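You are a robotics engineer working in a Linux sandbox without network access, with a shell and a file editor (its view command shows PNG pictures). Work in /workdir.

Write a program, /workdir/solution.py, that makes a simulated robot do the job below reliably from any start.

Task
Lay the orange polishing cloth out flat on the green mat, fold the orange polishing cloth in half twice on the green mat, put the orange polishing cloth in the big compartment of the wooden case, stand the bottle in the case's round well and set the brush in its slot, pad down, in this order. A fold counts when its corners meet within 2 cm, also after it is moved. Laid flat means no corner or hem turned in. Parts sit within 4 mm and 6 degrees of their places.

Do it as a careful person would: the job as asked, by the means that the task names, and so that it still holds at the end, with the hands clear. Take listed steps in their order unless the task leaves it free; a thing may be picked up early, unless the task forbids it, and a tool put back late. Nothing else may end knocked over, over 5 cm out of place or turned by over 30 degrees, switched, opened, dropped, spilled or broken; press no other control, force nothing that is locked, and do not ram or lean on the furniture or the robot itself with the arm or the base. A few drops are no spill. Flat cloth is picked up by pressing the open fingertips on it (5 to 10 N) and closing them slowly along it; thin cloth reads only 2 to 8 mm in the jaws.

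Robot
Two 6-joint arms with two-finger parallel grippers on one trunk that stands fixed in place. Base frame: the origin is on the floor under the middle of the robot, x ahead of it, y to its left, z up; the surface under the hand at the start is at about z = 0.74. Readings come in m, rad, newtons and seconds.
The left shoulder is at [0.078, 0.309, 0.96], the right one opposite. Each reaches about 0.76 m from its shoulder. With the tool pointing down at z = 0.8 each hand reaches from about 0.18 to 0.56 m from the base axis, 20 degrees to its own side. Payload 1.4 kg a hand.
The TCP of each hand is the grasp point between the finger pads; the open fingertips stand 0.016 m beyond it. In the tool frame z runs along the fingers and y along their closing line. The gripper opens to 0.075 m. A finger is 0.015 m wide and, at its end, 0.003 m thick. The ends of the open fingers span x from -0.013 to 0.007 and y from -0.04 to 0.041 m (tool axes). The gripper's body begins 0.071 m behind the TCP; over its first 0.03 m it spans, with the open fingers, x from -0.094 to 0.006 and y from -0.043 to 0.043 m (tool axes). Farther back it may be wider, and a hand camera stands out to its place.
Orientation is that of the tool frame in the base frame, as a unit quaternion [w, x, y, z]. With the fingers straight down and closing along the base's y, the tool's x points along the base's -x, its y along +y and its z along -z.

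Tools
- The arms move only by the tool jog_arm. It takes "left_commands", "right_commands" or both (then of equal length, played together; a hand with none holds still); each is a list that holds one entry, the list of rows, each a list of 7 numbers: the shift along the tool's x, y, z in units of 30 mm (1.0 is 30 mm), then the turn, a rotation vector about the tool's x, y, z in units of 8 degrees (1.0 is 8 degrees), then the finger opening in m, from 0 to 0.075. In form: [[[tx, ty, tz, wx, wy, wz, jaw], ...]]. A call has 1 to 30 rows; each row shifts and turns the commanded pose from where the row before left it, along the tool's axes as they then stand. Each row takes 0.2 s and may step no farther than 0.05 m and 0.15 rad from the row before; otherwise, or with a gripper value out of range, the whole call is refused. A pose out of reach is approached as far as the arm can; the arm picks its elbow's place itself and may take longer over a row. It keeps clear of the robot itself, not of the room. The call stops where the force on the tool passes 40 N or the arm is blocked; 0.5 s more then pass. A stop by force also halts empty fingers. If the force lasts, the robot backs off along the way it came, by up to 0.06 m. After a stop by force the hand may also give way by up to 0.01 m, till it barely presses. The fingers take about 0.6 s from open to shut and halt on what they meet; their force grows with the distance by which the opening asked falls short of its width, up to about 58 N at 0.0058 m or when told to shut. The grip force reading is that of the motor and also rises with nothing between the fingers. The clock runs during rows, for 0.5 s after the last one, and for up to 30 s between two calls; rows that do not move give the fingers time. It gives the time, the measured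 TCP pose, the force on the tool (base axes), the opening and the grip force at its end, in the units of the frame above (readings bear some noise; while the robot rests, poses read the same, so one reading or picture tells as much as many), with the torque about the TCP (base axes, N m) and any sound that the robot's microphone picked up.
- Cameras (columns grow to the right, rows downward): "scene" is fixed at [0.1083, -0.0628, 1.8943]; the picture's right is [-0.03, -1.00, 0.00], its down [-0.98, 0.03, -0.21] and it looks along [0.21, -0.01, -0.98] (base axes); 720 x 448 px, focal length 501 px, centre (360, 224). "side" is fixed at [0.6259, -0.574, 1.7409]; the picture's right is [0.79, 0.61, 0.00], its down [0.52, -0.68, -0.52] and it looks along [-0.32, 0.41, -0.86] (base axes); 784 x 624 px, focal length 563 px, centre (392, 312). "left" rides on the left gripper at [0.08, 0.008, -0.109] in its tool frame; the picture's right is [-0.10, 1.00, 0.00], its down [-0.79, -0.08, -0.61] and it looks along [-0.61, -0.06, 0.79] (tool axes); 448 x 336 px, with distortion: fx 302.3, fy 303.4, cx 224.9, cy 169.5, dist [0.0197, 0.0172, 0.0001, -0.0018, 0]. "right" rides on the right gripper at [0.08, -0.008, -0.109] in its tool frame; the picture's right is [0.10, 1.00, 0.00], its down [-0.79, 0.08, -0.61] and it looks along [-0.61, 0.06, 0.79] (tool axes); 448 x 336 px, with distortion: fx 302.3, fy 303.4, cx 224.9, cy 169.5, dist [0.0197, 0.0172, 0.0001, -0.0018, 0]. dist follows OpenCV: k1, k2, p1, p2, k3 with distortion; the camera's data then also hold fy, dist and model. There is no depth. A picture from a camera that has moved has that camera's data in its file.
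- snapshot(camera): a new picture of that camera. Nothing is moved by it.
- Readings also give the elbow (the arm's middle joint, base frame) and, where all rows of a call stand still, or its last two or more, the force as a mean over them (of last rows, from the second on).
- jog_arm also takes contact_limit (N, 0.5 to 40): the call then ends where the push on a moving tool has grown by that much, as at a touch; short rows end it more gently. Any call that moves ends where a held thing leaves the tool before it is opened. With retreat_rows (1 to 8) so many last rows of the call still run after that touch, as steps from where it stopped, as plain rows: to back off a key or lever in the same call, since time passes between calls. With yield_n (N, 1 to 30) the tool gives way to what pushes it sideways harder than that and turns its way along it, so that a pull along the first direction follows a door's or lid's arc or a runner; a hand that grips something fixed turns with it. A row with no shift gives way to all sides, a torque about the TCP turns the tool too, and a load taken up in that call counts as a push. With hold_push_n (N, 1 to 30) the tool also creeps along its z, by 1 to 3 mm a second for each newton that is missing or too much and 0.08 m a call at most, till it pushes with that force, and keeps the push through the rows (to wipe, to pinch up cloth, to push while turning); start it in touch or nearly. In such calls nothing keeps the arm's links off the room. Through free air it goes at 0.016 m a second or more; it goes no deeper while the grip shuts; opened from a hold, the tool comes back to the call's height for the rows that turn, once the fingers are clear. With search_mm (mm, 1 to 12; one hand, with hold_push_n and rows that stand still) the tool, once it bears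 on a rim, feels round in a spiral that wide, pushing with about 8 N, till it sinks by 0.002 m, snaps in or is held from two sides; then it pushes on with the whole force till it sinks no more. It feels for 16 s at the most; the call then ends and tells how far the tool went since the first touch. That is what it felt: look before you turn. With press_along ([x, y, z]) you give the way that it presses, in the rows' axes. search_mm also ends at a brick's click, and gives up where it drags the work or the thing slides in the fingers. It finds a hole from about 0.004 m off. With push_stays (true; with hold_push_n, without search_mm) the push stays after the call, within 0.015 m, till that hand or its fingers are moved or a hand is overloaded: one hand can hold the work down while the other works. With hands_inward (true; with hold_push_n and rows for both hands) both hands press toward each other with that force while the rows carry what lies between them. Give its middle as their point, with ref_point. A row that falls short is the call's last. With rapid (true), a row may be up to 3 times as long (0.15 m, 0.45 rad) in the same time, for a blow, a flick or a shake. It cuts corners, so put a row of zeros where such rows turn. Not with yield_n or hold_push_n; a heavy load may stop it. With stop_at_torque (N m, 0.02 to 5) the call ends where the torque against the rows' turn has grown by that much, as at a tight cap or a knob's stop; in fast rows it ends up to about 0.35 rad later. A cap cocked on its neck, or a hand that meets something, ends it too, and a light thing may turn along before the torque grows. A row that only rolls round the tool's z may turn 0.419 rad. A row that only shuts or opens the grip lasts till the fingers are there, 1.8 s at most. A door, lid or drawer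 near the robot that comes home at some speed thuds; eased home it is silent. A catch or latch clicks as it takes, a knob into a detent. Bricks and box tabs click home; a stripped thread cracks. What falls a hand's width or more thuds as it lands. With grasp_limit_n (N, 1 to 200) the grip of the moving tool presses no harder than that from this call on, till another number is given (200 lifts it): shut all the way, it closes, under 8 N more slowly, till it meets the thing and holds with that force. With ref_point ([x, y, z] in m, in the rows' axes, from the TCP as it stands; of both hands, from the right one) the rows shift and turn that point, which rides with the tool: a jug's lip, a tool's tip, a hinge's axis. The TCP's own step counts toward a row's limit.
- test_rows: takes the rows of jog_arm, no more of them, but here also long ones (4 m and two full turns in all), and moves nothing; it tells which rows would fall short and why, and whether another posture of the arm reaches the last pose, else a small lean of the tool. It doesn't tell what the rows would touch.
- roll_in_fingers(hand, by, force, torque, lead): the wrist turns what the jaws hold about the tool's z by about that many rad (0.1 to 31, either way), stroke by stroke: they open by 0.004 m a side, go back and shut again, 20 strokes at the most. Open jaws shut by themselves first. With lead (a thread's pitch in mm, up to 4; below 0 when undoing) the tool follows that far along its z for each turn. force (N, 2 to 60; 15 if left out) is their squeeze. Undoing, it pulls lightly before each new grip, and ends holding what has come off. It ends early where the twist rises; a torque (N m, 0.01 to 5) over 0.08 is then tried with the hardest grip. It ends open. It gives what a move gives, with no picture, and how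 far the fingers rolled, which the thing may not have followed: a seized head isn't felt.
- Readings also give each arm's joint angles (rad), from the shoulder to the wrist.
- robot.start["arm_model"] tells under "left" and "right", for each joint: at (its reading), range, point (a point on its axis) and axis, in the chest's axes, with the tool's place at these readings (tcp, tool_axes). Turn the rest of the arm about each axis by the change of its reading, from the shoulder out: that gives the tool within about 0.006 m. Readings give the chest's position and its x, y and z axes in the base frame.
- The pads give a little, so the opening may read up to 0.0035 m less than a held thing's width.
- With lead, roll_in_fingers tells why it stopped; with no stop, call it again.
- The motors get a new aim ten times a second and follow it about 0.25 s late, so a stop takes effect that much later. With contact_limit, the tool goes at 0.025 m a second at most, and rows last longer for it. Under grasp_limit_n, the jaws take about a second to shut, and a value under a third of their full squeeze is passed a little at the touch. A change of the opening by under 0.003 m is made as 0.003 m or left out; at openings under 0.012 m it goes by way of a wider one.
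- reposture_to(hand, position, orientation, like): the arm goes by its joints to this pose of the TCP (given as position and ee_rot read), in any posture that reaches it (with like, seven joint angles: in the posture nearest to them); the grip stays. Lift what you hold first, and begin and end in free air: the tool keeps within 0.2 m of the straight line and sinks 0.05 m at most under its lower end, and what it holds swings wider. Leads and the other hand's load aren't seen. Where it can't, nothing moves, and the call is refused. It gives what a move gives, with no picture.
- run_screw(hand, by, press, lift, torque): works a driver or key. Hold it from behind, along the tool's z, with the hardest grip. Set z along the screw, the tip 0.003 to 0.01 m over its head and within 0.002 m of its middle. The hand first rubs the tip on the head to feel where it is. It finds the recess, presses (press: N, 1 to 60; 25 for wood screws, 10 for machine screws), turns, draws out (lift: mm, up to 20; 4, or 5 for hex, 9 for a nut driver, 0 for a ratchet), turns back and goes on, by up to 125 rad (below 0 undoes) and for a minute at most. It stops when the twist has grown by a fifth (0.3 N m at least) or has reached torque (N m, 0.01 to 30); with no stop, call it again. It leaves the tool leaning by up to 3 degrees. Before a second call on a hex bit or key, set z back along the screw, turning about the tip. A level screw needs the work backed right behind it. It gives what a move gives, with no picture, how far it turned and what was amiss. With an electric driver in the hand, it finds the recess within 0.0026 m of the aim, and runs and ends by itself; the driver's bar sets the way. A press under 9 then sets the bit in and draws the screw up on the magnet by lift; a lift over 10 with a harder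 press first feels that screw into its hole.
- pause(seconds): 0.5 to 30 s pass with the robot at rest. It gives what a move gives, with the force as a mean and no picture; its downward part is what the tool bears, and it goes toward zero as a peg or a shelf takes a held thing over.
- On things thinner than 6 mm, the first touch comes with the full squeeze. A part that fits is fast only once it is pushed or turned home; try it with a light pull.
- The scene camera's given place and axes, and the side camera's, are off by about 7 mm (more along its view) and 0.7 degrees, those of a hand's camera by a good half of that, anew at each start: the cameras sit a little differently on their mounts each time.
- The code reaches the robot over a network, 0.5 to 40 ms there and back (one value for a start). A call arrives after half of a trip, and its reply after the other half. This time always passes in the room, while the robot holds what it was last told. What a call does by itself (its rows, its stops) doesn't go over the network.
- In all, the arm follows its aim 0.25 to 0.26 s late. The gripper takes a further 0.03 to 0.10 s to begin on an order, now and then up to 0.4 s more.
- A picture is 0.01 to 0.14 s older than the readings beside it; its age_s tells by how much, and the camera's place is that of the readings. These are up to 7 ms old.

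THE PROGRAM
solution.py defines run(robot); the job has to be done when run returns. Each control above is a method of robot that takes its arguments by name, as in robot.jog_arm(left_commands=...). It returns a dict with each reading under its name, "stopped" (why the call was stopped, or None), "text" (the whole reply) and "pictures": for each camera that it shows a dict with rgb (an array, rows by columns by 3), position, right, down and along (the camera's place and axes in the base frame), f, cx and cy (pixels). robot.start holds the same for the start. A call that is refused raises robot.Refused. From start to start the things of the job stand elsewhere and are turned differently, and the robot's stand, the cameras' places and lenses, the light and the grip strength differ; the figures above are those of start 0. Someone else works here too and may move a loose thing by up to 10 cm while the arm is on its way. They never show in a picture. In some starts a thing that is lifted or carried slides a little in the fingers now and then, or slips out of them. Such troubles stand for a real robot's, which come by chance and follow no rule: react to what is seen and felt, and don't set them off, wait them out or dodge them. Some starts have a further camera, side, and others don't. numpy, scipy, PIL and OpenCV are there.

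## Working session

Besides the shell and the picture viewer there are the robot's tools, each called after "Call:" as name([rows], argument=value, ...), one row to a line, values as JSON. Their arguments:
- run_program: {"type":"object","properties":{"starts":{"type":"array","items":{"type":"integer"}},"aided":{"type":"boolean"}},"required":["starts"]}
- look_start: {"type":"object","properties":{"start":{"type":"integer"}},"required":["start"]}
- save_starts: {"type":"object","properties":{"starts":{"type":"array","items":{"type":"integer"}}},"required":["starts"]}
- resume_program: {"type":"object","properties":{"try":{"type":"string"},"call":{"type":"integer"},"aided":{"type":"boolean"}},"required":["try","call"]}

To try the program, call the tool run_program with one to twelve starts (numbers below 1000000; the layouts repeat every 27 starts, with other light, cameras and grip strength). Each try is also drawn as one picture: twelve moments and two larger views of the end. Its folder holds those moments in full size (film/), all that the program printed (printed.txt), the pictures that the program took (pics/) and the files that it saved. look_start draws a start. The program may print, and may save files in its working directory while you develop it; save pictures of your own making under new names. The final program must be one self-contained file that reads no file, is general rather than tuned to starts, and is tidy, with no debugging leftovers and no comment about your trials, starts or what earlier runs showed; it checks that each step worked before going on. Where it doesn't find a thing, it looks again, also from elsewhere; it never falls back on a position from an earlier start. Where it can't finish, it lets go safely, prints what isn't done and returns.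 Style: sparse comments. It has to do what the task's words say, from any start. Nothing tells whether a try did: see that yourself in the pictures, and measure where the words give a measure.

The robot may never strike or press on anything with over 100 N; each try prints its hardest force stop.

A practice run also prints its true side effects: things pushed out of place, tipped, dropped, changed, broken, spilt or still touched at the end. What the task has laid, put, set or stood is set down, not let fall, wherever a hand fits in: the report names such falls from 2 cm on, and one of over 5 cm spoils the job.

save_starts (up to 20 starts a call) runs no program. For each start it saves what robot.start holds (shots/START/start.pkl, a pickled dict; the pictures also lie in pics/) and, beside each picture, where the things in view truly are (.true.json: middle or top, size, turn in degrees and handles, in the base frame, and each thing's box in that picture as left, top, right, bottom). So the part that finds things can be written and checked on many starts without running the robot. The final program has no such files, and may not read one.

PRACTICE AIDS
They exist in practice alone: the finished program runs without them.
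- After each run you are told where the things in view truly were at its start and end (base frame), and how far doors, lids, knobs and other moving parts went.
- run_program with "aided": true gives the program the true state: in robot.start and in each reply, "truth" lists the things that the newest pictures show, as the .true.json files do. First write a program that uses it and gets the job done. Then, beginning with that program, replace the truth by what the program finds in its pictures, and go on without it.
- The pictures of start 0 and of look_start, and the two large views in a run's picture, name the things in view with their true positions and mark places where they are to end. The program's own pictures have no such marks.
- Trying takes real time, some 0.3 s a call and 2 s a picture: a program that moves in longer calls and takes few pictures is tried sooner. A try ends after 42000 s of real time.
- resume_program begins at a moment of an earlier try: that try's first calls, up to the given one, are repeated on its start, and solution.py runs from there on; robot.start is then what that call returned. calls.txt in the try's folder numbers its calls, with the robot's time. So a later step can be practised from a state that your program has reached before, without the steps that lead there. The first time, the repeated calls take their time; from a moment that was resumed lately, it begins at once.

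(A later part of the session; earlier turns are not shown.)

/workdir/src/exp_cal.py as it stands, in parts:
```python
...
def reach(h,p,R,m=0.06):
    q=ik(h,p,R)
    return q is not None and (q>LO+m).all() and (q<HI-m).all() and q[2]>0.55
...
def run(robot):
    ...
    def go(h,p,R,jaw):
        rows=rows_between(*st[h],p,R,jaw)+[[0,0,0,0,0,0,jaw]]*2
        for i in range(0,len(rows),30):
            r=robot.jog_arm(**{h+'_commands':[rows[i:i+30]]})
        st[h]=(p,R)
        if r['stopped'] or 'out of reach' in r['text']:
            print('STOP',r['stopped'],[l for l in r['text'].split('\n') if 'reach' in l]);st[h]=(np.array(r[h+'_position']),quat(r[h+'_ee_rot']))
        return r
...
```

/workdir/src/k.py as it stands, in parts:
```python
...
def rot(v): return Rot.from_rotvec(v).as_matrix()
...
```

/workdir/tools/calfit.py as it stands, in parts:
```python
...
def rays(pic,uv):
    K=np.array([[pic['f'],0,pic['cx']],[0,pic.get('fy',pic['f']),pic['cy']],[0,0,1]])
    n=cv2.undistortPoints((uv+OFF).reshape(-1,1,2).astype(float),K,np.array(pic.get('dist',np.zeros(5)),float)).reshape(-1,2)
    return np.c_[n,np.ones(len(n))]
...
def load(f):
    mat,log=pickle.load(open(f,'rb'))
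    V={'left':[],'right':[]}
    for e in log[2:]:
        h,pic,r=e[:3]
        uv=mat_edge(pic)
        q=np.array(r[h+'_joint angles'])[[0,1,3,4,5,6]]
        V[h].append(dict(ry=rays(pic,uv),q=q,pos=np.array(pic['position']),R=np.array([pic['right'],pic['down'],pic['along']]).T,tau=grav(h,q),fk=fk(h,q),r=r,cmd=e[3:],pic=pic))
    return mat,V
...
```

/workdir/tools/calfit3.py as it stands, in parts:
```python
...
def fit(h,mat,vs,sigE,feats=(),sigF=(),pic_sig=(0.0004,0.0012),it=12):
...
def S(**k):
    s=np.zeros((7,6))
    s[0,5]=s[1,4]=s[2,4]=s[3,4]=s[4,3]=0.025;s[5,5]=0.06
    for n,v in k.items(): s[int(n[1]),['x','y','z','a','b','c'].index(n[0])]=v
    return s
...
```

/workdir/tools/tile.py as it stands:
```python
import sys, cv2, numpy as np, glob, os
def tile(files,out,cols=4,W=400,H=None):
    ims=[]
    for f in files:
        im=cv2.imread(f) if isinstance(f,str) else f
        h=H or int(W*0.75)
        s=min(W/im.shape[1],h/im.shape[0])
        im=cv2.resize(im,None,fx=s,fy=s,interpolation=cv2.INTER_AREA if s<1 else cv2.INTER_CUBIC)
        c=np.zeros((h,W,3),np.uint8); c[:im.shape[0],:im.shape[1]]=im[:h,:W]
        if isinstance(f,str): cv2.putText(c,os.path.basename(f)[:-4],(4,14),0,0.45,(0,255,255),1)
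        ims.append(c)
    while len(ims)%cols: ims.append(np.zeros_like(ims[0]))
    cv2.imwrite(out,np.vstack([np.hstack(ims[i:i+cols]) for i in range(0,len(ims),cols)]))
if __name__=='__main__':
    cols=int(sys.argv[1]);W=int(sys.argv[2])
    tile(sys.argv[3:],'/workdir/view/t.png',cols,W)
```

```bash
cd /workdir; cat > tools/calfit4.py <<'E'
import sys; sys.path.insert(0,'/workdir/tools')
from calfit3 import *
D=[(s,h,mat,V[h]) for s in (0,5,8,12) for mat,V in [load(f'/workdir/runs/004_start{s}/cal.pkl')] for h in V]
tau=lambda v:v['tau'];dr=lambda v:v['dir'];sg=lambda v:np.tanh(v['tau']/0.1)
base=dict(x0=0.008,y0=0.008,z0=0.008,a0=0.01,b0=0.01)
sag=[0,0.002,0.004,0.008,0.01,0.01]
full=np.maximum(S(**base),np.tile([0.002]*3+[0.004]*3,(7,1)))
for name,a in {'b6':(S(**base),),'b6+sag':(S(**base),[tau],sag),'b6+dir':(S(**base),[dr],[0.0015]*6),'b6+sgn':(S(**base),[sg],[0.003]*6),
   'b6+sag+dir':(S(**base),[tau,dr],sag+[0.0015]*6),'b6+links+sag+dir+sgn':(S(**base,z2=0.002,x3=0.002),[tau,dr,sg],sag+[0.0015]*6+[0.003]*6),
   'full+sag+dir+sgn':(full,[tau,dr,sg],sag+[0.0015]*6+[0.003]*6),
   'b6+sag+dir+sgn':(S(**base),[tau,dr,sg],sag+[0.0015]*6+[0.003]*6)}.items():
    R=[fit(h,mat,vs,*a) for s,h,mat,vs in D]
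    print('%-18s'%name,np.array([r[1] for r in R]),np.array([r[3] for r in R]).round(),round(sum(r[3] for r in R)),flush=True)
for (s,h,_,_),r in zip(D,R):
    x=r[0];E=x[:42].reshape(7,6)
    print(s,h,'base',E[0,:3]*1e3,np.degrees(E[0,3:]),'dq',np.degrees([E[1,4],E[2,4],E[3,4],E[4,3],E[5,5]]),'mount',x[42:45]*1e3,np.degrees(x[45:48]),'bias %.2f'%x[48])
    print('      sag',np.degrees(x[49:55]),'dir',np.degrees(x[55:61]),'sgn',np.degrees(x[61:]))
    print('      twist rms',r[4][:,:3].std(0)*1e3,np.degrees(r[4][:,3:].std(0)))
x=r[5];E=x[:42].reshape(7,6)
print('sd base',E[0,:3]*1e3,np.degrees(E[0,3:]),'dq',np.degrees([E[1,4],E[2,4],E[3,4],E[4,3],E[5,5]]),'mount',x[42:45]*1e3,np.degrees(x[45:48]),'bias %.2f'%x[48])
print(np.array([v['tau'] for v in D[0][3]])[:6])
E
time OMP_NUM_THREADS=1 python3 tools/calfit4.py
```

```text
b6                 [0.29 0.27 0.39 0.37 0.38 0.24 0.26 0.34] [243. 505. 370. 328. 496. 247. 404. 513.] 3104
b6+sag             [0.27 0.25 0.36 0.28 0.29 0.19 0.24 0.29] [243. 459. 305. 286. 390. 203. 391. 484.] 2761
b6+dir             [0.26 0.2  0.26 0.27 0.2  0.16 0.22 0.21] [241. 480. 320. 277. 368. 203. 374. 463.] 2727
b6+sgn             [0.24 0.25 0.26 0.35 0.33 0.24 0.27 0.29] [231. 476. 262. 292. 388. 227. 400. 483.] 2758
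b6+sag+dir         [0.24 0.2  0.27 0.23 0.18 0.16 0.21 0.18] [239. 457. 277. 257. 309. 194. 365. 453.] 2551
b6+links+sag+dir+sgn [0.22 0.17 0.15 0.19 0.13 0.15 0.19 0.16] [233. 447. 219. 250. 296. 197. 366. 448.] 2457
full+sag+dir+sgn   [0.19 0.16 0.13 0.19 0.13 0.14 0.18 0.16] [241. 456. 227. 261. 310. 213. 374. 465.] 2547
b6+sag+dir+sgn     [0.22 0.17 0.15 0.19 0.13 0.15 0.19 0.16] [231. 444. 215. 247. 293. 194. 362. 446.] 2432
0 left base [-9.45  1.18 -0.95] [ 0.   -0.24 -0.41] dq [ 0.05 -0.45 -1.69  1.21  3.39] mount [ 4.74 -1.69 -1.91] [ 0.01 -0.04 -0.05] bias -0.12
      sag [ 0.    0.03 -0.    0.05  0.06  0.03] dir [-0.04 -0.02 -0.01 -0.01 -0.02 -0.02] sgn [ 0.    0.   -0.01 -0.04  0.15  0.03]
      twist rms [0.17 0.12 0.08] [0.02 0.03 0.03]
0 right base [0.11 1.57 0.01] [ 0.08 -1.56 -0.46] dq [ 0.94 -0.27 -0.64  1.31  2.71] mount [ 4.01 -0.52 -7.44] [-0.7   0.36  0.24] bias -0.08
      sag [ 0.    0.04  0.1   0.2   0.13 -0.03] dir [-0.06 -0.02 -0.   -0.01 -0.02 -0.03] sgn [ 0.    0.01 -0.    0.04  0.18 -0.03]
      twist rms [0.11 0.16 0.11] [0.02 0.02 0.03]
5 left base [ 4.67  2.1  -0.86] [-0.03  0.05 -0.45] dq [-0.51 -0.02  1.14  1.48  3.81] mount [ 6.3  -4.66 -3.66] [ 0.23 -0.19 -0.17] bias -0.14
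      sag [ 0.    0.03 -0.01  0.31  0.2   0.05] dir [-0.08 -0.    0.01  0.03 -0.   -0.02] sgn [ 0.   -0.01 -0.    0.2   0.19  0.04]
      twist rms [0.12 0.14 0.08] [0.02 0.02 0.03]
5 right base [10.92  0.87 -3.38] [ 0.05 -0.67 -0.26] dq [ 0.53 -1.12  3.01  0.65  2.59] mount [-8.35 -3.13 10.22] [0.13 0.18 0.14] bias -0.03
      sag [0.   0.03 0.12 0.22 0.21 0.01] dir [-0.06 -0.01  0.    0.01 -0.02  0.  ] sgn [ 0.    0.01 -0.02  0.08  0.15  0.01]
      twist rms [0.17 0.16 0.07] [0.03 0.02 0.03]
8 left base [17.64 -0.09 -1.87] [ 0.35 -0.4   0.22] dq [ 0.04 -0.5   3.85 -0.69 -1.71] mount [ 0.57 -4.85 -1.55] [ 0.23 -0.18 -0.08] bias -0.08
      sag [0.   0.03 0.13 0.16 0.43 0.05] dir [-0.1  -0.01  0.01  0.02 -0.03 -0.02] sgn [ 0.    0.   -0.01  0.17  0.11  0.05]
      twist rms [0.1 0.1 0.1] [0.02 0.02 0.01]
8 right base [-3.07  3.45 -1.66] [-0.07 -1.17  0.57] dq [ 0.57  0.19 -1.23 -1.91  1.71] mount [-0.88  1.37 -0.19] [ 0.43 -0.17 -0.16] bias -0.04
      sag [ 0.    0.04 -0.01  0.24  0.15  0.04] dir [-0.08 -0.    0.01 -0.01 -0.01 -0.03] sgn [0.   0.01 0.   0.04 0.08 0.04]
      twist rms [0.11 0.11 0.08] [0.02 0.02 0.02]
12 left base [ 4.86 -0.85 -0.99] [ 0.19 -0.84  0.31] dq [ 0.28 -0.04  0.96 -1.2  -5.21] mount [-2.18  2.15  4.79] [ 0.33 -0.03  0.06] bias -0.18
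      sag [ 0.    0.03  0.06  0.23  0.04 -0.07] dir [-0.08 -0.    0.01  0.01 -0.04 -0.03] sgn [ 0.    0.   -0.    0.05  0.11 -0.06]
      twist rms [0.13 0.16 0.1 ] [0.03 0.01 0.04]
12 right base [-6.01 -1.03  0.05] [ 0.   -1.07 -0.25] dq [ 0.53 -0.25 -1.71  0.86  0.27] mount [-0.56  0.32 -4.62] [-0.31 -0.01 -0.02] bias -0.15
      sag [ 0.    0.04  0.05  0.22  0.12 -0.01] dir [-0.08 -0.02 -0.01  0.   -0.01 -0.02] sgn [ 0.    0.01 -0.    0.03  0.18 -0.01]
      twist rms [0.12 0.09 0.06] [0.02 0.02 0.03]
sd base [1.01 1.   1.8 ] [0.13 0.17 0.11] dq [0.37 0.65 0.3  0.05 0.41] mount [0.55 0.93 1.47] [0.07 0.25 0.31] bias 0.14
[[ 0.    8.8   6.33  0.37  0.15 -0.  ]
 [ 0.   11.65  6.14  0.18  0.21 -0.02]
 [ 0.   14.01  6.37  0.4  -0.02  0.  ]
 [ 0.   11.11  6.39  0.36 -0.13 -0.01]
 [ 0.   12.69  6.51  0.54  0.22 -0.02]
 [ 0.   11.15  6.23  0.48  0.04  0.  ]]
real	0m13.420s
user	0m13.218s
sys	0m0.235s
```

```bash
cd /workdir; cat > tools/tips.py <<'E'
import sys; sys.path.insert(0,'/workdir/tools')
from calfit3 import *
from tile import tile
D=[(s,h,mat,V[h]) for s in (0,5,8,12) for mat,V in [load(f'/workdir/runs/004_start{s}/cal.pkl')] for h in V]
ims=[]
for s,h,mat,vs in D[:4]:
    im=np.median([v['pic']['rgb'] for v in vs[:20]],0).astype(np.uint8)[:,:,::-1]
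    im=(255*(im/255)**0.6).astype(np.uint8)
    ims.append(np.ascontiguousarray(im))
    for x0 in (110,275):
        ims.append(cv2.resize(im[105:165,x0:x0+80],None,fx=6,fy=6,interpolation=cv2.INTER_NEAREST))
tile(ims,'view/t.png',3,448)
E
python3 tools/tips.py
```

```text
(no output)
```

View /workdir/view/t.png

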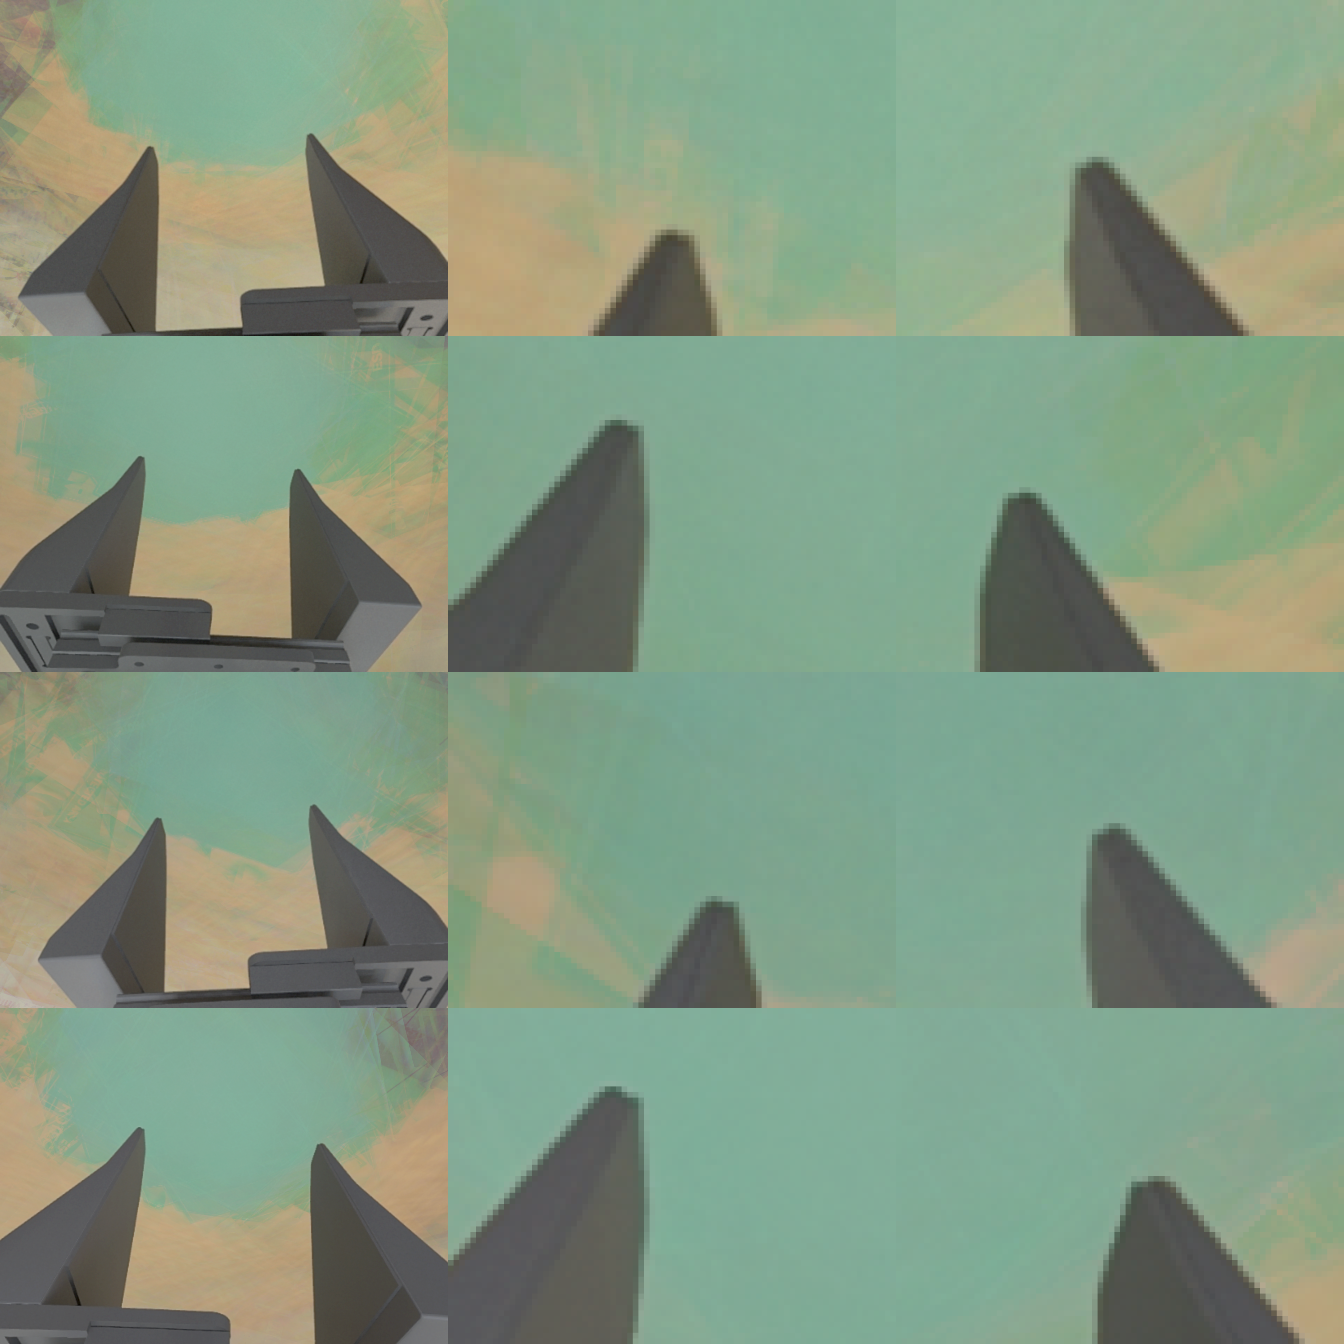

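```bash
cd /workdir; cat > tools/tips2.py <<'E'
import sys; sys.path.insert(0,'/workdir/tools')
from calfit3 import *
D=[(s,h,mat,V[h]) for s in (0,5,8,12) for mat,V in [load(f'/workdir/runs/004_start{s}/cal.pkl')] for h in V]
tau=lambda v:v['tau'];dr=lambda v:v['dir'];sg=lambda v:np.tanh(v['tau']/0.1)
base=dict(x0=0.008,y0=0.008,z0=0.008,a0=0.01,b0=0.01)
sag=[0,0.001,0.002,0.005,0.005,0.001]
def tips(pics):
    g=np.median([p['rgb'].astype(np.float32).sum(2) for p in pics],0)
    out=[]
    for x0,x1 in((90,200),(250,360)):
        c=g[85:190,x0:x1];lo,hi=np.percentile(c,[3,60])
        big=cv2.resize(c,None,fx=4,fy=4,interpolation=cv2.INTER_LINEAR)<(lo+hi)/2
        lab,n=ndi.label(big);k=np.argmax(np.bincount(lab[big]));v,u=np.nonzero(lab==k)
        t=v<v.min()+6
        out.append([(u[t].mean()+0.5)/4-0.5+x0,v.min()/4-0.5+85])
    return np.array(out)
for s,h,mat,vs in D:
    x=fit(h,mat,vs,S(**base),[tau,dr,sg],sag+[0.0015]+[0.0003]*5+[0,0,0,0.002,0.003,0.0005])[0]
    uv=tips([v['pic'] for v in vs[:20]])
    T=[(v['fk'][1].T@(v['pos']-v['fk'][0]),v['fk'][1].T@v['R']) for v in vs]
    c=np.mean([t[0] for t in T],0);Rc=Rot.from_matrix([t[1] for t in T]).mean().as_matrix()
    d=rays(vs[0]['pic'],uv)@(Rc@rot(x[45:48])).T;c1=c+x[42:45]
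    P=c1+d*((0.016-c1[2])/d[:,2])[:,None]
    print(s,h,'cam',c*1e3,np.std([t[0] for t in T],0)*1e3,np.degrees(Rot.from_matrix(Rc).as_rotvec()),uv.ravel(),'tips',P[0]*1e3,P[1]*1e3,'sep %.1f'%(1e3*(P[1,1]-P[0,1])),vs[0]['r'][h+'_grip_width'])
    e=np.array([np.array(v['r'][h+'_position'])-v['fk'][0] for v in vs]);e2=np.array([np.array(v['r'][h+'_position'])-v['cmd'][0] for v in vs])
    e3=np.array([Rot.from_matrix(v['fk'][1]@v['cmd'][1].T).as_rotvec() for v in vs])
    print('     read-fk',e.mean(0)*1e3,e.std(0)*1e3,'read-cmd',e2.mean(0)*1e3,e2.std(0)*1e3,np.degrees(e3.mean(0)),np.degrees(e3.std(0)))
E
OMP_NUM_THREADS=1 python3 tools/tips2.py
```

```text
0 left cam [  80.19    7.85 -110.24] [0.23 0.22 0.25] [-28.47 -31.39  91.66] [149.69 145.75 310.4  133.  ] tips [  4.32 -39.81  16.  ] [ 4.17 40.68 16.  ] sep 80.5 0.0749
     read-fk [-0.    0.05  0.08] [0.26 0.23 0.35] read-cmd [ 0.42  0.38 -0.32] [1.25 1.37 2.03] [0.04 0.11 0.02] [0.17 0.24 0.25]
0 right cam [  79.13   -6.75 -108.83] [0.18 0.16 0.18] [-30.53 -27.71  81.  ] [139.92 119.5  297.43 132.5 ] tips [  5.48 -40.53  16.  ] [ 5.69 39.03 16.  ] sep 79.6 0.0749
     read-fk [-0.07 -0.   -0.03] [0.19 0.2  0.25] read-cmd [0.   0.12 0.44] [1.55 1.64 1.88] [-0.08 -0.09  0.13] [0.23 0.27 0.25]
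5 left cam [  80.18    7.85 -110.15] [0.2  0.13 0.22] [-28.41 -31.38  91.64] [157.68 145.   313.5  132.  ] tips [  5.47 -39.54  16.  ] [ 5.9  39.16 16.  ] sep 78.7 0.075
     read-fk [ 0.05  0.04 -0.03] [0.27 0.21 0.18] read-cmd [ 0.06  0.45 -0.2 ] [1.51 1.45 1.5 ] [ 0.03 -0.02  0.09] [0.21 0.22 0.21]
5 right cam [  79.23   -6.74 -108.88] [0.21 0.2  0.31] [-30.5  -27.72  80.97] [138.84 118.5  320.66 134.75] tips [  6.09 -39.53  16.  ] [ 5.9  39.65 16.  ] sep 79.2 0.075
     read-fk [ 0.03  0.09 -0.01] [0.28 0.25 0.36] read-cmd [ 0.03 -0.48 -0.46] [1.25 1.24 2.04] [-0.    0.19 -0.01] [0.18 0.31 0.2 ]
8 left cam [  80.21    7.8  -110.24] [0.22 0.14 0.22] [-28.4  -31.37  91.79] [155.14 137.75 317.46 123.  ] tips [  5.68 -39.41  16.  ] [ 6.26 39.68 16.  ] sep 79.1 0.075
     read-fk [0.05 0.01 0.04] [0.26 0.24 0.28] read-cmd [-0.39  0.7  -0.06] [1.   1.31 1.74] [-0.14  0.03  0.03] [0.31 0.24 0.21]
8 right cam [  79.11   -6.77 -108.86] [0.18 0.21 0.27] [-30.54 -27.74  81.13] [136.49 124.25 304.08 139.5 ] tips [  5.23 -40.07  16.  ] [ 4.95 39.92 16.  ] sep 80.0 0.075
     read-fk [0.03 0.05 0.05] [0.22 0.27 0.26] read-cmd [-0.01 -0.06 -0.15] [1.32 1.04 1.47] [-0.2   0.01 -0.2 ] [0.24 0.22 0.24]
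12 left cam [  80.25    7.82 -110.28] [0.22 0.19 0.25] [-28.49 -31.33  91.79] [135.4  142.25 303.89 127.  ] tips [  5.4  -39.39  16.  ] [ 5.79 39.59 16.  ] sep 79.0 0.075
     read-fk [-0.04 -0.05  0.04] [0.23 0.27 0.3 ] read-cmd [-0.43 -0.75 -0.13] [0.88 1.27 1.24] [-0.    0.01 -0.05] [0.22 0.19 0.18]
12 right cam [  79.18   -6.69 -108.9 ] [0.2  0.2  0.22] [-30.62 -27.71  81.1 ] [140.63 115.75 302.68 130.75] tips [  5.63 -39.36  16.  ] [ 5.15 39.96 16.  ] sep 79.3 0.075
     read-fk [-0.02  0.02  0.01] [0.23 0.25 0.22] read-cmd [-0.77  0.26 -0.17] [0.8  1.08 1.34] [-0.12  0.03  0.12] [0.2  0.24 0.23]
```

```bash
cd /workdir; cat > src/a_core.py <<'E'
"""Spread, fold and pack the polishing cloth, then stow the bottle and the brush."""
import cv2
import numpy as np
from scipy import ndimage as ndi
from scipy.optimize import least_squares, minimize
from scipy.spatial.transform import Rotation

TABLE = 0.74
MAT_HALF = np.array([0.15, 0.18])
OPEN = 0.075
TIP = 0.016
UP = np.array([0.0, 0.0, 1.0])
DOWN = np.diag([-1.0, 1.0, -1.0])


class Failed(Exception):
    pass


# ---------------------------------------------------------------- geometry

def rot(v):
    return cv2.Rodrigues(np.array(v, float))[0]


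def rotvec(R):
    return Rotation.from_matrix(R).as_rotvec()


def norm(v):
    return float(np.linalg.norm(v))


def unit(v):
    v = np.asarray(v, float)
    return v / (np.linalg.norm(v, axis=-1, keepdims=True) + 1e-12)


def heading(v):
    return float(np.arctan2(v[1], v[0]))


def way(angle):
    return np.array([np.cos(angle), np.sin(angle)])


def wrap(angle, period=2 * np.pi):
    return (angle + period / 2) % period - period / 2


def at(xy, height=0.0):
    return np.array([xy[0], xy[1], TABLE + height])


def tool(yaw, tilt=0.0, lean=0.0):
    """Fingers down, closing across `yaw`; tilt swings them towards `yaw`, lean to its left."""
    return rot([0, 0, yaw]) @ rot([lean, 0, 0]) @ rot([0, -tilt, 0]) @ DOWN


def blend(a, b, t):
    return a[0] + (b[0] - a[0]) * t, a[1] @ rot(rotvec(a[1].T @ b[1]) * t)


class View:
    """A picture with the pose of its camera."""

    def __init__(self, pic):
        self.rgb = np.asarray(pic["rgb"])
        self.pos = np.array(pic["position"], float)
        axes = np.array([pic["right"], pic["down"], pic["along"]], float).T
        self.R = Rotation.from_matrix(axes).as_matrix()
        self.K = np.array([[pic["f"], 0, pic["cx"] - 0.5],
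                           [0, pic.get("fy", pic["f"]), pic["cy"] - 0.5], [0, 0, 1]], float)
        self.dist = np.array(pic.get("dist", np.zeros(5)), float)
        self.free = np.ones(self.rgb.shape[:2], bool)

    def rays(self, uv):
        uv = np.asarray(uv, float).reshape(-1, 1, 2)
        flat = cv2.undistortPoints(uv, self.K, self.dist).reshape(-1, 2)
        return unit(np.c_[flat, np.ones(len(flat))])

    def hit(self, uv, height=0.0):
        d = self.rays(uv) @ self.R.T
        return self.pos + d * ((TABLE + height - self.pos[2]) / np.minimum(d[:, 2], -1e-3))[:, None]

    def project(self, points):
        c = (np.asarray(points, float) - self.pos) @ self.R
        z = np.maximum(c[..., 2], 1e-3)
        x, y = np.clip(c[..., 0] / z, -3, 3), np.clip(c[..., 1] / z, -3, 3)
        k1, k2, p1, p2, k3 = self.dist
        r2 = np.minimum(x * x + y * y, 1.5)
        gain = 1 + r2 * (k1 + r2 * (k2 + r2 * k3))
        u = x * gain + 2 * p1 * x * y + p2 * (r2 + 2 * x * x)
        v = y * gain + p1 * (r2 + 2 * y * y) + 2 * p2 * x * y
        uv = np.stack([u * self.K[0, 0] + self.K[0, 2], v * self.K[1, 1] + self.K[1, 2]], -1)
        uv[c[..., 2] < 1e-3] = -1e4
        return uv

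    def sample(self, image, points, fill=0.0):
        """Values of `image` where these 3-D points (a 2-D array of them) appear."""
        uv = self.project(points).astype(np.float32)
        return cv2.remap(image.astype(np.float32), uv[..., 0], uv[..., 1], cv2.INTER_LINEAR,
                         borderValue=(fill,) * 4)


class Grid:
    """A square raster on the table: rows run along x, columns along y."""

    def __init__(self, centre, half, step):
        self.step = step
        self.origin = np.array(centre[:2], float) - half
        n = int(round(2 * half / step)) + 1
        self.xy = self.origin + np.stack(np.mgrid[:n, :n], -1) * step

    def points(self, height=0.0):
        return np.dstack([self.xy, np.full(self.xy.shape[:2], TABLE + height)])

    def cell(self, xy):
        return (np.asarray(xy, float)[..., :2] - self.origin) / self.step

    def value(self, image, xy):
        c = self.cell(xy)
        flat = ndi.map_coordinates(image.astype(np.float32), c.reshape(-1, 2).T, order=1)
        return flat.reshape(c.shape[:-1])


# ---------------------------------------------------------------- arms

REST = np.array([0, 0, np.pi / 2, np.pi / 2, np.pi / 2, 0])
LOW = np.array([-2.58, -1.53, 0.50, -1.535, 0.035, -2.059])
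HIGH = np.array([2.58, 2.05, 3.05, 1.535, 3.106, 2.059])
WRIST = np.array([-0.044, 0, -0.1663])
FINGERTIPS = np.array([[0.0056, -0.0396, TIP], [0.0056, 0.0396, TIP]])
SAG = np.radians([0, 0.033, 0.06, 0.22, 0.2, 0])
PLAY = np.radians([0, 0, 0, 0.08, 0.14, 0])
# base shift and tilt, six joint zeros, camera shift and turn
PRIOR = np.array([0.014, 0.012, 0.003, 0.004, 0.014, 0.012, 0.008, 0.01, 0.035, 0.025, 0.06,
                  0.006, 0.004, 0.007, 0.007, 0.005, 0.005])


class Arm:
    """Kinematics of one arm, as read from the motors and as calibrated against the mat."""

    def __init__(self, side, start):
        self.side = side
        self.sign = s = 1 if side == "left" else -1
        self.base = np.array([0.06, 0.3 * s])
        self.pivots = np.array([[0.06, 0, 0.9191], [0.08, 0, 0.96], [0.08, 0, 1.224], [0.325, 0, 1.284],
                                [0.3645, 0, 1.21], [0.325, 0, 1.1747]]) + [0, 0.3 * s, 0]
        self.axes = np.array([[0, 0, -s], [0, 1, 0], [0, 1, 0], [0, 1, 0], [s, 0, 0], [0, 0, s]], float)
        self.rest_tcp = np.array([0.281, 0.3 * s, 1.0437])
        self.lens = np.array([0.0802, 0.0078, -0.1102] if s > 0 else [0.0792, -0.0067, -0.1089])
        self.lens_axes = rot(np.radians([-28.45, -31.36, 91.71] if s > 0 else [-30.55, -27.72, 81.04]))
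        self.error = np.zeros(len(PRIOR))
        self.jaw = OPEN
        self.fingers = None
        self.read(start)
        self.command = self.reading

    def read(self, reply):
        w, x, y, z = reply[self.side + "_ee_rot"]
        self.reading = (np.array(reply[self.side + "_position"], float),
                        Rotation.from_quat([x, y, z, w]).as_matrix())
        self.q = np.array(reply[self.side + "_joint angles"], float)[[0, 1, 3, 4, 5, 6]]
        self.width = reply[self.side + "_grip_width"]
        self.grip = reply[self.side + "_grasp_force"]
        self.force = np.array(reply.get(self.side + "_mean force", reply[self.side + "_wrist_force"]), float)

    def chain(self, q, R=np.eye(3), t=np.zeros(3)):
        pivots, axes = np.zeros((6, 3)), np.zeros((6, 3))
        for i, (o, a) in enumerate(zip(self.pivots, self.axes)):
            pivots[i], axes[i] = R @ o + t, R @ a
            turn = rot(a * (q[i] - REST[i]))
            R, t = R @ turn, t + R @ (o - turn @ o)
        return (R @ self.rest_tcp + t, R @ DOWN), pivots, axes

    def joints(self, pose):
        """Joint angles for a pose, and how far (rad) they stay inside their ranges."""
        p, R = pose
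        w = p + R @ WRIST - [*self.base, 0.96]
        yaw = np.arctan2(w[1], w[0])
        M = rot([0, 0, -yaw]) @ R @ DOWN
        pitch, swing = np.arctan2(M[0, 2], M[2, 2]), np.arcsin(np.clip(-M[1, 2], -1, 1))
        roll = np.arctan2(M[1, 0], M[1, 1])
        r, z = np.hypot(w[0], w[1]) - 0.02 + 0.074 * np.sin(pitch), w[2] + 0.074 * np.cos(pitch)
        upper, fore = 0.264, np.hypot(0.245, 0.06)
        c = (r * r + z * z - upper ** 2 - fore ** 2) / (2 * upper * fore)
        bend = np.arccos(np.clip(c, -1, 1))
        shoulder = np.arctan2(r, z) - np.arctan2(fore * np.sin(bend), upper + fore * np.cos(bend))
        elbow = bend - np.arctan2(0.245, 0.06)
        s = self.sign
        q = np.array([-s * yaw, shoulder, elbow, pitch - shoulder - elbow, s * swing, s * roll]) + REST
        return q, min((q - LOW).min(), (HIGH - q).min()) - 10 * max(c - 1, 0)

    def true_chain(self, q):
        (p, R), o, a = self.chain(q)
        wrist = p + R @ WRIST
        masses = np.array([1.2, 1.0, 0.45, 0.4, 0.35, 0.75])
        centres = np.array([(o[1] + o[2]) / 2, (o[2] + o[3]) / 2, o[3], (o[3] + wrist) / 2, wrist,
                            p + R @ [-0.035, 0, -0.09]])
        load = np.zeros(6)
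        for i, first in ((1, 0), (2, 1), (3, 3), (4, 4)):
            arm = masses[first:] @ (centres[first:] - o[i])
            load[i] = 9.81 * (a[i, 1] * arm[0] - a[i, 0] * arm[1])
        e = self.error
        tilt = rot([e[3], e[4], 0])
        q = q + e[5:11] + SAG * load + PLAY * np.tanh(load / 0.1)
        return self.chain(q, tilt, e[:3] + self.pivots[0] - tilt @ self.pivots[0])

    def true(self, pose):
        """Where the tool really is when the motors read `pose`."""
        q = self.joints(pose)[0]
        (p0, R0), (p1, R1) = self.chain(q)[0], self.true_chain(q)[0]
        return p1 + pose[0] - p0, R1 @ R0.T @ pose[1]

    def nominal(self, pose):
        guess = pose
        for _ in range(3):
            p, R = self.true(guess)
            guess = guess[0] + pose[0] - p, pose[1] @ R.T @ guess[1]
        return guess

    def margin(self, pose):
        rough = self.joints(pose)[1]
        return self.joints(self.nominal(pose))[1] if -0.3 < rough < 0.35 else rough

    @property
    def pose(self):
        return self.true(self.reading)

    @property
    def aim(self):
        return self.true(self.command)

    def bearing(self, xy):
        return heading(np.asarray(xy)[:2] - self.base)

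    def camera(self, pose):
        e = self.error
        return pose[0] + pose[1] @ (self.lens + e[11:14]), pose[1] @ self.lens_axes @ rot(e[14:])

    def place(self, view):
        """Gives a hand picture the true pose of its camera."""
        if not hasattr(view, "reading"):
            R = view.R @ self.lens_axes.T
            view.reading = (view.pos - R @ self.lens, R)
        view.tool = self.true(view.reading)
        view.pos, view.R = self.camera(view.tool)
        return view

    def calibrate(self, views, mat):
        edges = [(v, v.rays(uv)) for v in views for uv in [mat_edge(v)] if len(uv) > 10]
        tips = find_fingertips(views)
        if len(edges) < 4:
            return False
        loose = np.linalg.inv(np.diag(np.repeat([0.0004, 0.0012], 3) ** 2))
        for k in range(12):
            H, g = np.diag(1 / PRIOR ** 2), -self.error / PRIOR ** 2
            misses = []
            for view, rays in edges:
                self.place(view)
                r, J = mat.misfit(view.pos, view.R, rays)
                misses.append(np.abs(r))
                _, o, a = self.true_chain(self.joints(view.reading)[0])
                o, a = np.vstack([o[0], o[0], o]), np.vstack([np.eye(3)[:2], a])
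                T = np.zeros((6, len(PRIOR)))
                T[:3, :3], T[:3, 3:11], T[3:, 3:11] = np.eye(3), np.cross(a, view.pos - o).T, a.T
                T[:3, 11:14], T[3:, 14:] = view.tool[1], view.R
                Jw = J / (1.44 * (1 + (r / max(1.0, 30 * 0.5 ** k)) ** 2))[:, None]
                keep = T.T @ loose @ np.linalg.inv(loose + J.T @ Jw)
                H += keep @ J.T @ Jw @ T
                g -= keep @ Jw.T @ r
            for tip, ray in zip(FINGERTIPS, tips):
                axes = self.lens_axes @ rot(self.error[14:])
                c = axes.T @ (tip - self.lens - self.error[11:14])
                P = np.array([[1, 0, -c[0] / c[2]], [0, 1, -c[1] / c[2]]]) / c[2] / 0.0018
                J = np.zeros((2, len(PRIOR)))
                J[:, 11:14], J[:, 14:] = -P @ axes.T, P @ np.cross(np.eye(3), c)
                r = (c[:2] / c[2] - ray[:2] / ray[2]) / 0.0018
                w = 1 / (1 + (norm(r) / max(4.0, 100 * 0.5 ** k)) ** 2)
                H += w * J.T @ J
                g -= w * J.T @ r
            self.error = self.error + np.linalg.solve(H, g)
        for view in views:
            self.place(view)
        self.fit = np.median(np.concatenate(misses))
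        return self.fit < 0.8


def find_fingertips(views):
    light = np.median([v.rgb.astype(np.float32).sum(2) for v in views], 0)
    found = []
    for left in (90, 250):
        patch = light[85:190, left:left + 110]
        dark = cv2.resize(patch, None, fx=4, fy=4) < np.percentile(patch, [3, 60]).mean()
        v, u = np.nonzero(largest(dark))
        top = v < v.min() + 6
        found.append([(u[top].mean() + 0.5) / 4 - 0.5 + left, v.min() / 4 + 84.5])
    return views[0].rays(found)


def largest(mask):
    labels, count = ndi.label(mask)
    return labels == np.argmax(np.bincount(labels[mask])) if count else mask


# ---------------------------------------------------------------- the mat

def greenness(rgb, blur=0.8):
    im = cv2.GaussianBlur(rgb.astype(np.float32), (0, 0), blur)
    light = im.sum(2) + 10
    green = (im[..., 1] - im[..., 0]) / light
    return green, light, (green > 0.03) & (im[..., 1] > im[..., 2]) & (light > 120)


def mat_edge(view):
    """Sub-pixel points where the mat meets the bare table."""
    green, light, mask = greenness(view.rgb)
    mask = cv2.morphologyEx(mask.astype(np.uint8), cv2.MORPH_OPEN, np.ones((3, 3), np.uint8))
    steps = np.arange(-5, 5.01, 0.5)
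    found = [np.zeros((0, 2))]
    for c in cv2.findContours(mask, cv2.RETR_EXTERNAL, cv2.CHAIN_APPROX_NONE)[0]:
        if cv2.contourArea(c) < 300:
            continue
        c = c[:, 0].astype(float)
        t = unit(np.roll(c, -4, 0) - np.roll(c, 4, 0))
        out = np.c_[-t[:, 1], t[:, 0]]
        P = c[:, None] + out[:, None] * steps[:, None]
        G, L = (ndi.map_coordinates(a, [P[..., 1], P[..., 0]], order=1) for a in (green, light))
        good = (G[:, 0] > 0.05) & (G[:, -1] < -0.04) & (G[:, -1] > -0.19) & (L.min(1) > 0.65 * L[:, 0])
        D = G * L
        f = (D - D[:, -1:]) / (D[:, :1] - D[:, -1:] + 1e-6)
        i, n = np.maximum(np.argmax(f < 0.5, 1), 1), np.arange(len(c))
        k = steps[i - 1] + 0.5 * (f[n, i - 1] - 0.5) / (f[n, i - 1] - f[n, i] + 1e-6)
        found.append((c + out * k[:, None])[good][::3])
    return np.vstack(found)


class Mat:
    """The mat is the common reference of all cameras and both arms."""

    def __init__(self, centre, yaw):
        self.centre, self.yaw = np.array(centre, float), yaw
        self.R = rot([0, 0, yaw])

    def point(self, x, y):
        return self.centre + self.R[:2, :2] @ [x, y]

    def local(self, xy):
        return (np.asarray(xy)[..., :2] - self.centre) @ self.R[:2, :2]

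    def misfit(self, pos, R, rays):
        """Miss of each ray from the nearest edge, in pixels, and its slope by a twist of the camera."""
        d = rays @ R.T
        P = pos + d * ((TABLE - pos[2]) / np.minimum(d[:, 2], -1e-3))[:, None]
        local = self.local(P)
        over = np.abs(local) - MAT_HALF
        axis, n = np.argmax(over, 1), np.arange(len(P))
        out, along = self.R.T[axis] * np.sign(local[n, axis])[:, None], self.R.T[1 - axis]
        m = np.cross(P - out * over[n, axis][:, None] - pos, along)
        far = np.linalg.norm(m, axis=1, keepdims=True)
        scale = 302 * np.sign((m * out).sum(1))[:, None]
        return (m * d * scale / far).sum(1), np.c_[np.cross(d, along), np.cross(d, m)] * scale / far

    def align(self, view):
        """Corrects the pose of a fixed camera."""
        rays = view.rays(mat_edge(view))
        if len(rays) < 30:
            return
        pos, R, x = view.pos, view.R, np.zeros(6)
        sigma = np.repeat([0.012, 0.012], 3)
        for k in range(10):
            r, J = self.misfit(pos + x[:3], rot(x[3:]) @ R, rays)
            Jw = J / (0.3 * (1 + (r / max(0.4, 10 * 0.5 ** k)) ** 2))[:, None]
            x -= np.linalg.solve(J.T @ Jw + np.diag(1 / sigma ** 2), Jw.T @ r + x / sigma ** 2)
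        view.pos, view.R = pos + x[:3], rot(x[3:]) @ R


def find_mat(views):
    fits = []
    for view in views:
        grid = Grid([0.5, 0.0], 0.6, 0.004)
        seen = largest(ndi.binary_opening(view.sample(greenness(view.rgb)[2], grid.points()) > 0.5))
        if seen.sum() * grid.step ** 2 < 0.5 * 4 * MAT_HALF.prod():
            continue
        centre, size, angle = cv2.minAreaRect(grid.xy[seen].astype(np.float32))
        if np.abs(np.sort(size) - 2 * MAT_HALF).max() < 0.025:
            yaw = np.radians(angle) + (np.pi / 2 if size[0] > size[1] else 0)
            fits.append([*centre, wrap(yaw, np.pi)])
    if fits:
        x, y, yaw = np.mean(fits, 0)
        return Mat([x, y], yaw)
    return None


# ---------------------------------------------------------------- motion

SCAN_FROM = 0.30


class Rig:
    """Both arms and all cameras, in the frame that the mat defines."""

    def __init__(self, robot):
        self.robot = robot
        self.left, self.right = self.arms = [Arm(side, robot.start) for side in ("left", "right")]
        self.fixed = {name: None for name in ("scene", "side") if name in robot.start["pictures"]}
        self.mat = None

    def other(self, arm):
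        return self.left if arm is self.right else self.right

    def send(self, plan, **options):
        """Plays lists of (nominal pose, jaw); returns whether all of it was carried out."""
        count = max(len(steps) for steps in plan.values())
        for first in range(0, count, 30):
            commands = {}
            for arm, steps in plan.items():
                rows = []
                for i in range(first, min(first + 30, count)):
                    (p, R), arm.jaw = steps[min(i, len(steps) - 1)]
                    p0, R0 = arm.command
                    shift, turn = R0.T @ (p - p0) / 0.03, np.degrees(rotvec(R0.T @ R)) / 8
                    row = np.r_[shift, turn]
                    rows.append([*np.where(np.abs(row) < 1e-6, 0, row).tolist(), float(arm.jaw)])
                    arm.command = p, R
                commands[arm.side + "_commands"] = [rows]
            self.reply = reply = self.robot.jog_arm(**commands, **options)
            short = bool(reply["stopped"]) or "out of reach" in reply["text"]
            for arm in self.arms:
                arm.read(reply)
                if arm in plan and (short or "hold_push_n" in options):
                    arm.command = arm.reading
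            if short:
                return False
        return True

    def move(self, goals, speed=0.2, jaw=None, rest=0, **options):
        """Takes each arm through its list of true poses, all in step, on straight lines."""
        goals = {arm: [poses] if isinstance(poses, tuple) else poses for arm, poses in goals.items()}
        plan = {arm: [] for arm in goals}
        last = {arm: arm.aim for arm in goals}
        for i in range(max(len(poses) for poses in goals.values())):
            ends = {arm: poses[min(i, len(poses) - 1)] for arm, poses in goals.items()}
            count = max(max(norm(ends[a][0] - last[a][0]) / (0.2 * min(speed, 0.21)),
                            norm(rotvec(last[a][1].T @ ends[a][1])) / min(0.125, speed)) for a in goals)
            count = max(1, int(np.ceil(count)))
            for arm in goals:
                width = arm.jaw if jaw is None else jaw
                plan[arm] += [(arm.nominal(blend(last[arm], ends[arm], (k + 1) / count)), width)
                              for k in range(count)]
            last = ends
        for steps in plan.values():
            steps += steps[-1:] * rest
        return self.send(plan, **options)

    def swing(self, goals, jaw=None, rest=1):
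        """Like move, but through free air by the joints, so that no pose on the way is out of reach."""
        spans = {arm: (arm.joints(arm.command)[0], arm.joints(arm.nominal(pose))[0]) for arm, pose in goals.items()}
        count = 1
        for arm, (q0, q1) in spans.items():
            poses = [arm.chain(q0 + (q1 - q0) * t)[0] for t in np.linspace(0, 1, 9)]
            for (p0, R0), (p1, R1) in zip(poses, poses[1:]):
                count = max(count, int(np.ceil(8 * max(norm(p1 - p0) / 0.045, norm(rotvec(R0.T @ R1)) / 0.14))))
        plan = {}
        for arm, (q0, q1) in spans.items():
            q1 = np.clip(q1, LOW + 0.02, HIGH - 0.02)
            plan[arm] = [(arm.chain(q0 + (q1 - q0) * min(k + 1, count) / count)[0], arm.jaw if jaw is None else jaw)
                         for k in range(count + rest)]
        return self.send(plan)

    def grip(self, arms, jaw, rows=1, **options):
        return self.send({arm: [(arm.command, arm.jaw + (jaw - arm.jaw) * (k + 1) / rows) for k in range(rows)]
                          for arm in arms}, **options)

    def look(self, camera):
        if isinstance(camera, Arm):
            return camera.place(View(self.robot.snapshot(camera=camera.side)["pictures"][camera.side]))
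        view = View(self.robot.snapshot(camera=camera)["pictures"][camera])
        if self.fixed[camera] is not None:
            view.pos, view.R = self.fixed[camera]
        return view

    def overview(self):
        return [self.look(name) for name in self.fixed]

    def home(self, arm):
        return np.array([0.27, 0.42 * arm.sign, 0.98]), tool(0.45 * arm.sign, 0.1)

    def park(self, *arms):
        self.swing({arm: self.home(arm) for arm in arms or self.arms})

    def survey_poses(self, arm):
        """Well spread poses from which the hand camera sees the edges of the mat."""
        rng = np.random.default_rng(1)
        options = []
        for _ in range(1500):
            p = np.array([rng.uniform(0.24, 0.56), self.mat.centre[1] + rng.uniform(-0.25, 0.3), rng.uniform(0.89, 1.1)])
            R = tool(rng.uniform(-1.5, 1.5), rng.uniform(-0.5, 0.6), rng.uniform(-0.4, 0.4))
            lens, sight = p + R @ arm.lens, R @ unit([-0.42, 0, 0.9])
            spot = lens + sight * (TABLE - lens[2]) / min(sight[2], -0.01)
            if sight[2] < -0.6 and norm(spot[:2] - self.mat.centre) < 0.08 and lens[2] > 1.0 and p[1] * arm.sign > -0.12:
                q, margin = arm.joints((p, R))
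                if margin > 0.1:
                    options.append((q, (p, R)))
        return options

    def calibrate(self):
        self.park()
        views = self.overview()
        self.mat = find_mat(views)
        for name, view in zip(self.fixed, views):
            self.mat.align(view)
            self.fixed[name] = view.pos, view.R
E
cat > tools/poses.py <<'E'
import sys,pickle,time
sys.path.insert(0,'/workdir/src')
from a_core import *
np.set_printoptions(precision=2,suppress=True,linewidth=170)
class Fake:
    def __init__(s,n): s.start=pickle.load(open(f'/workdir/shots/{n}/start.pkl','rb'))
rng=np.random.default_rng(0)
for s in (0,5,8,12):
    mat,log=pickle.load(open(f'/workdir/runs/004_start{s}/cal.pkl','rb'))
    M=find_mat([View(log[0][1]),View(log[1][1])]);print(mat,M.centre*1e3,M.yaw)
    rig=Rig(Fake(s));rig.mat=M
    for arm in rig.arms:
        vs=[View(e[1]) for e in log[2:] if e[0]==arm.side][:20]
        t=time.time();ok=arm.calibrate(vs,M);t=time.time()-t
        T=[(at(M.point(x,y),0.016),tool(arm.bearing(M.point(x,y)),0.3)) for x,y in((-0.12,0.12*arm.sign),(0.1,0.12*arm.sign),(-0.04,0.3*arm.sign))]
        N=[arm.nominal(p) for p in T]
        print(s,arm.side,ok,round(arm.fit,2),round(t,2),arm.error[:3]*1e3,np.degrees(arm.error[3:11]),arm.error[11:14]*1e3,len(rig.survey_poses(arm)))
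        for n in (5,7,10):
            es=[];rs=[]
            for k in range(6):
                arm.error*=0
                arm.calibrate([vs[i] for i in rng.choice(20,n,False)],M)
                es.append([arm.true(a)[0]-b[0] for a,b in zip(N,T)]);rs.append([rotvec(arm.true(a)[1]@b[1].T) for a,b in zip(N,T)])
            print('     ',n,np.sqrt((np.array(es)**2).mean(0)).ravel()*1e3,np.degrees(np.sqrt((np.array(rs)**2).mean((0,1)))))
E
OMP_NUM_THREADS=1 python3 tools/poses.py
```

```text
[ 0.47 -0.15  0.74] [ 464. -155.] 0.0
0 left True 0.19 0.39 [-20.96   1.92   0.12] [-0.05 -0.21  0.4   0.04 -0.92 -1.83  1.21  3.23] [ 5.02 -2.43 -0.45] 9
      5 [0.64 0.74 0.52 1.36 0.84 0.95 1.09 0.48 0.87] [0.12 0.04 0.08]
      7 [0.32 0.55 0.2  0.48 0.57 0.34 0.66 0.56 0.38] [0.04 0.03 0.07]
      10 [0.36 0.32 0.17 0.24 0.54 0.19 0.65 0.38 0.16] [0.03 0.02 0.07]
0 right True 0.22 0.38 [-10.95   0.23   0.6 ] [ 0.06 -1.48 -0.35  0.88  0.19 -0.82 -1.3  -2.72] [ 3.84  0.35 -7.33] 37
      5 [0.91 0.24 0.26 0.67 0.78 0.71 1.07 0.75 0.41] [0.15 0.08 0.06]
      7 [0.59 0.43 0.19 0.4  0.44 0.27 0.83 0.77 0.3 ] [0.07 0.08 0.06]
      10 [0.26 0.24 0.24 0.19 0.41 0.29 0.65 0.32 0.21] [0.07 0.05 0.05]
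[0.47 0.04 0.74] [476.  34.] 0.0
5 left True 0.26 0.38 [ 6.73 -8.81 -2.52] [-0.02 -0.01  0.5  -0.57 -0.51  1.38  1.45  3.97] [ 6.68 -4.36 -4.9 ] 38
      5 [1.52 0.41 0.7  1.41 0.88 0.63 1.74 0.7  0.52] [0.1  0.07 0.13]
      7 [0.75 0.31 0.46 0.43 0.56 0.27 1.02 0.57 0.26] [0.11 0.06 0.08]
      10 [0.28 0.25 0.37 0.23 0.54 0.33 0.59 0.36 0.39] [0.04 0.04 0.04]
5 right True 0.31 0.38 [12.36 -9.13 -4.45] [ 0.01 -0.65 -0.29  0.11 -0.44  2.96 -0.68 -2.5 ] [-8.61 -3.29  9.85] 16
      5 [1.51 1.25 0.59 0.85 1.39 0.76 2.14 1.3  0.64] [0.08 0.07 0.07]
      7 [0.81 0.44 0.66 0.23 0.46 0.3  1.28 0.33 0.63] [0.04 0.06 0.03]
      10 [0.39 0.35 0.3  0.11 0.14 0.31 0.55 0.17 0.4 ] [0.03 0.06 0.04]
[ 0.42 -0.06  0.74] [426. -53.] 0.0
8 left True 0.27 0.38 [19.43  1.5  -2.97] [ 0.26 -0.49 -0.21 -0.23  0.23  3.89 -0.71 -1.62] [ 0.3  -4.99 -1.9 ] 19
      5 [1.34 0.09 0.38 1.38 0.81 1.23 2.27 0.51 0.47] [0.08 0.13 0.1 ]
      7 [0.67 0.41 0.11 0.84 0.59 0.82 0.77 0.49 0.4 ] [0.05 0.09 0.08]
      10 [0.34 0.33 0.38 0.35 0.39 0.34 0.65 0.23 0.27] [0.06 0.05 0.07]
8 right True 0.23 0.37 [-2.46  5.35 -0.39] [ 0.03 -1.3   0.56  0.68 -0.09 -1.37  1.9  -1.69] [-1.25  1.29  0.97] 27
      5 [0.67 0.39 0.43 0.58 0.82 0.51 1.19 0.57 0.46] [0.11 0.09 0.03]
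      7 [0.44 0.22 0.32 0.34 0.53 0.62 0.7  0.52 0.41] [0.08 0.04 0.04]
      10 [0.58 0.3  0.25 0.43 0.36 0.22 0.98 0.12 0.23] [0.07 0.04 0.02]
[ 0.47 -0.01  0.74] [472.  -6.] 0.0
12 left True 0.26 0.37 [ 2.5  -1.8  -1.29] [ 0.04 -1.08 -0.31  0.19  0.29  0.83 -1.22 -5.09] [-2.39  2.34  4.59] 30
      5 [0.41 0.86 0.49 0.46 0.91 1.12 0.79 0.7  0.76] [0.08 0.09 0.07]
      7 [0.31 0.61 0.32 0.49 0.61 0.47 0.46 0.49 0.42] [0.08 0.07 0.07]
      10 [0.48 0.41 0.43 0.38 0.39 0.64 0.43 0.38 0.49] [0.03 0.05 0.02]
12 right True 0.26 0.38 [-9.72 -1.79  0.77] [ 0.07 -1.04 -0.31  0.54 -0.22 -1.85 -0.82 -0.25] [-0.59  0.06 -4.47] 26
      5 [0.46 0.5  0.25 0.76 0.48 0.57 0.65 0.3  0.42] [0.06 0.06 0.09]
      7 [0.29 0.28 0.26 0.25 0.47 0.14 0.47 0.36 0.2 ] [0.06 0.05 0.03]
      10 [0.27 0.41 0.29 0.19 0.37 0.25 0.29 0.27 0.34] [0.03 0.02 0.04]
```

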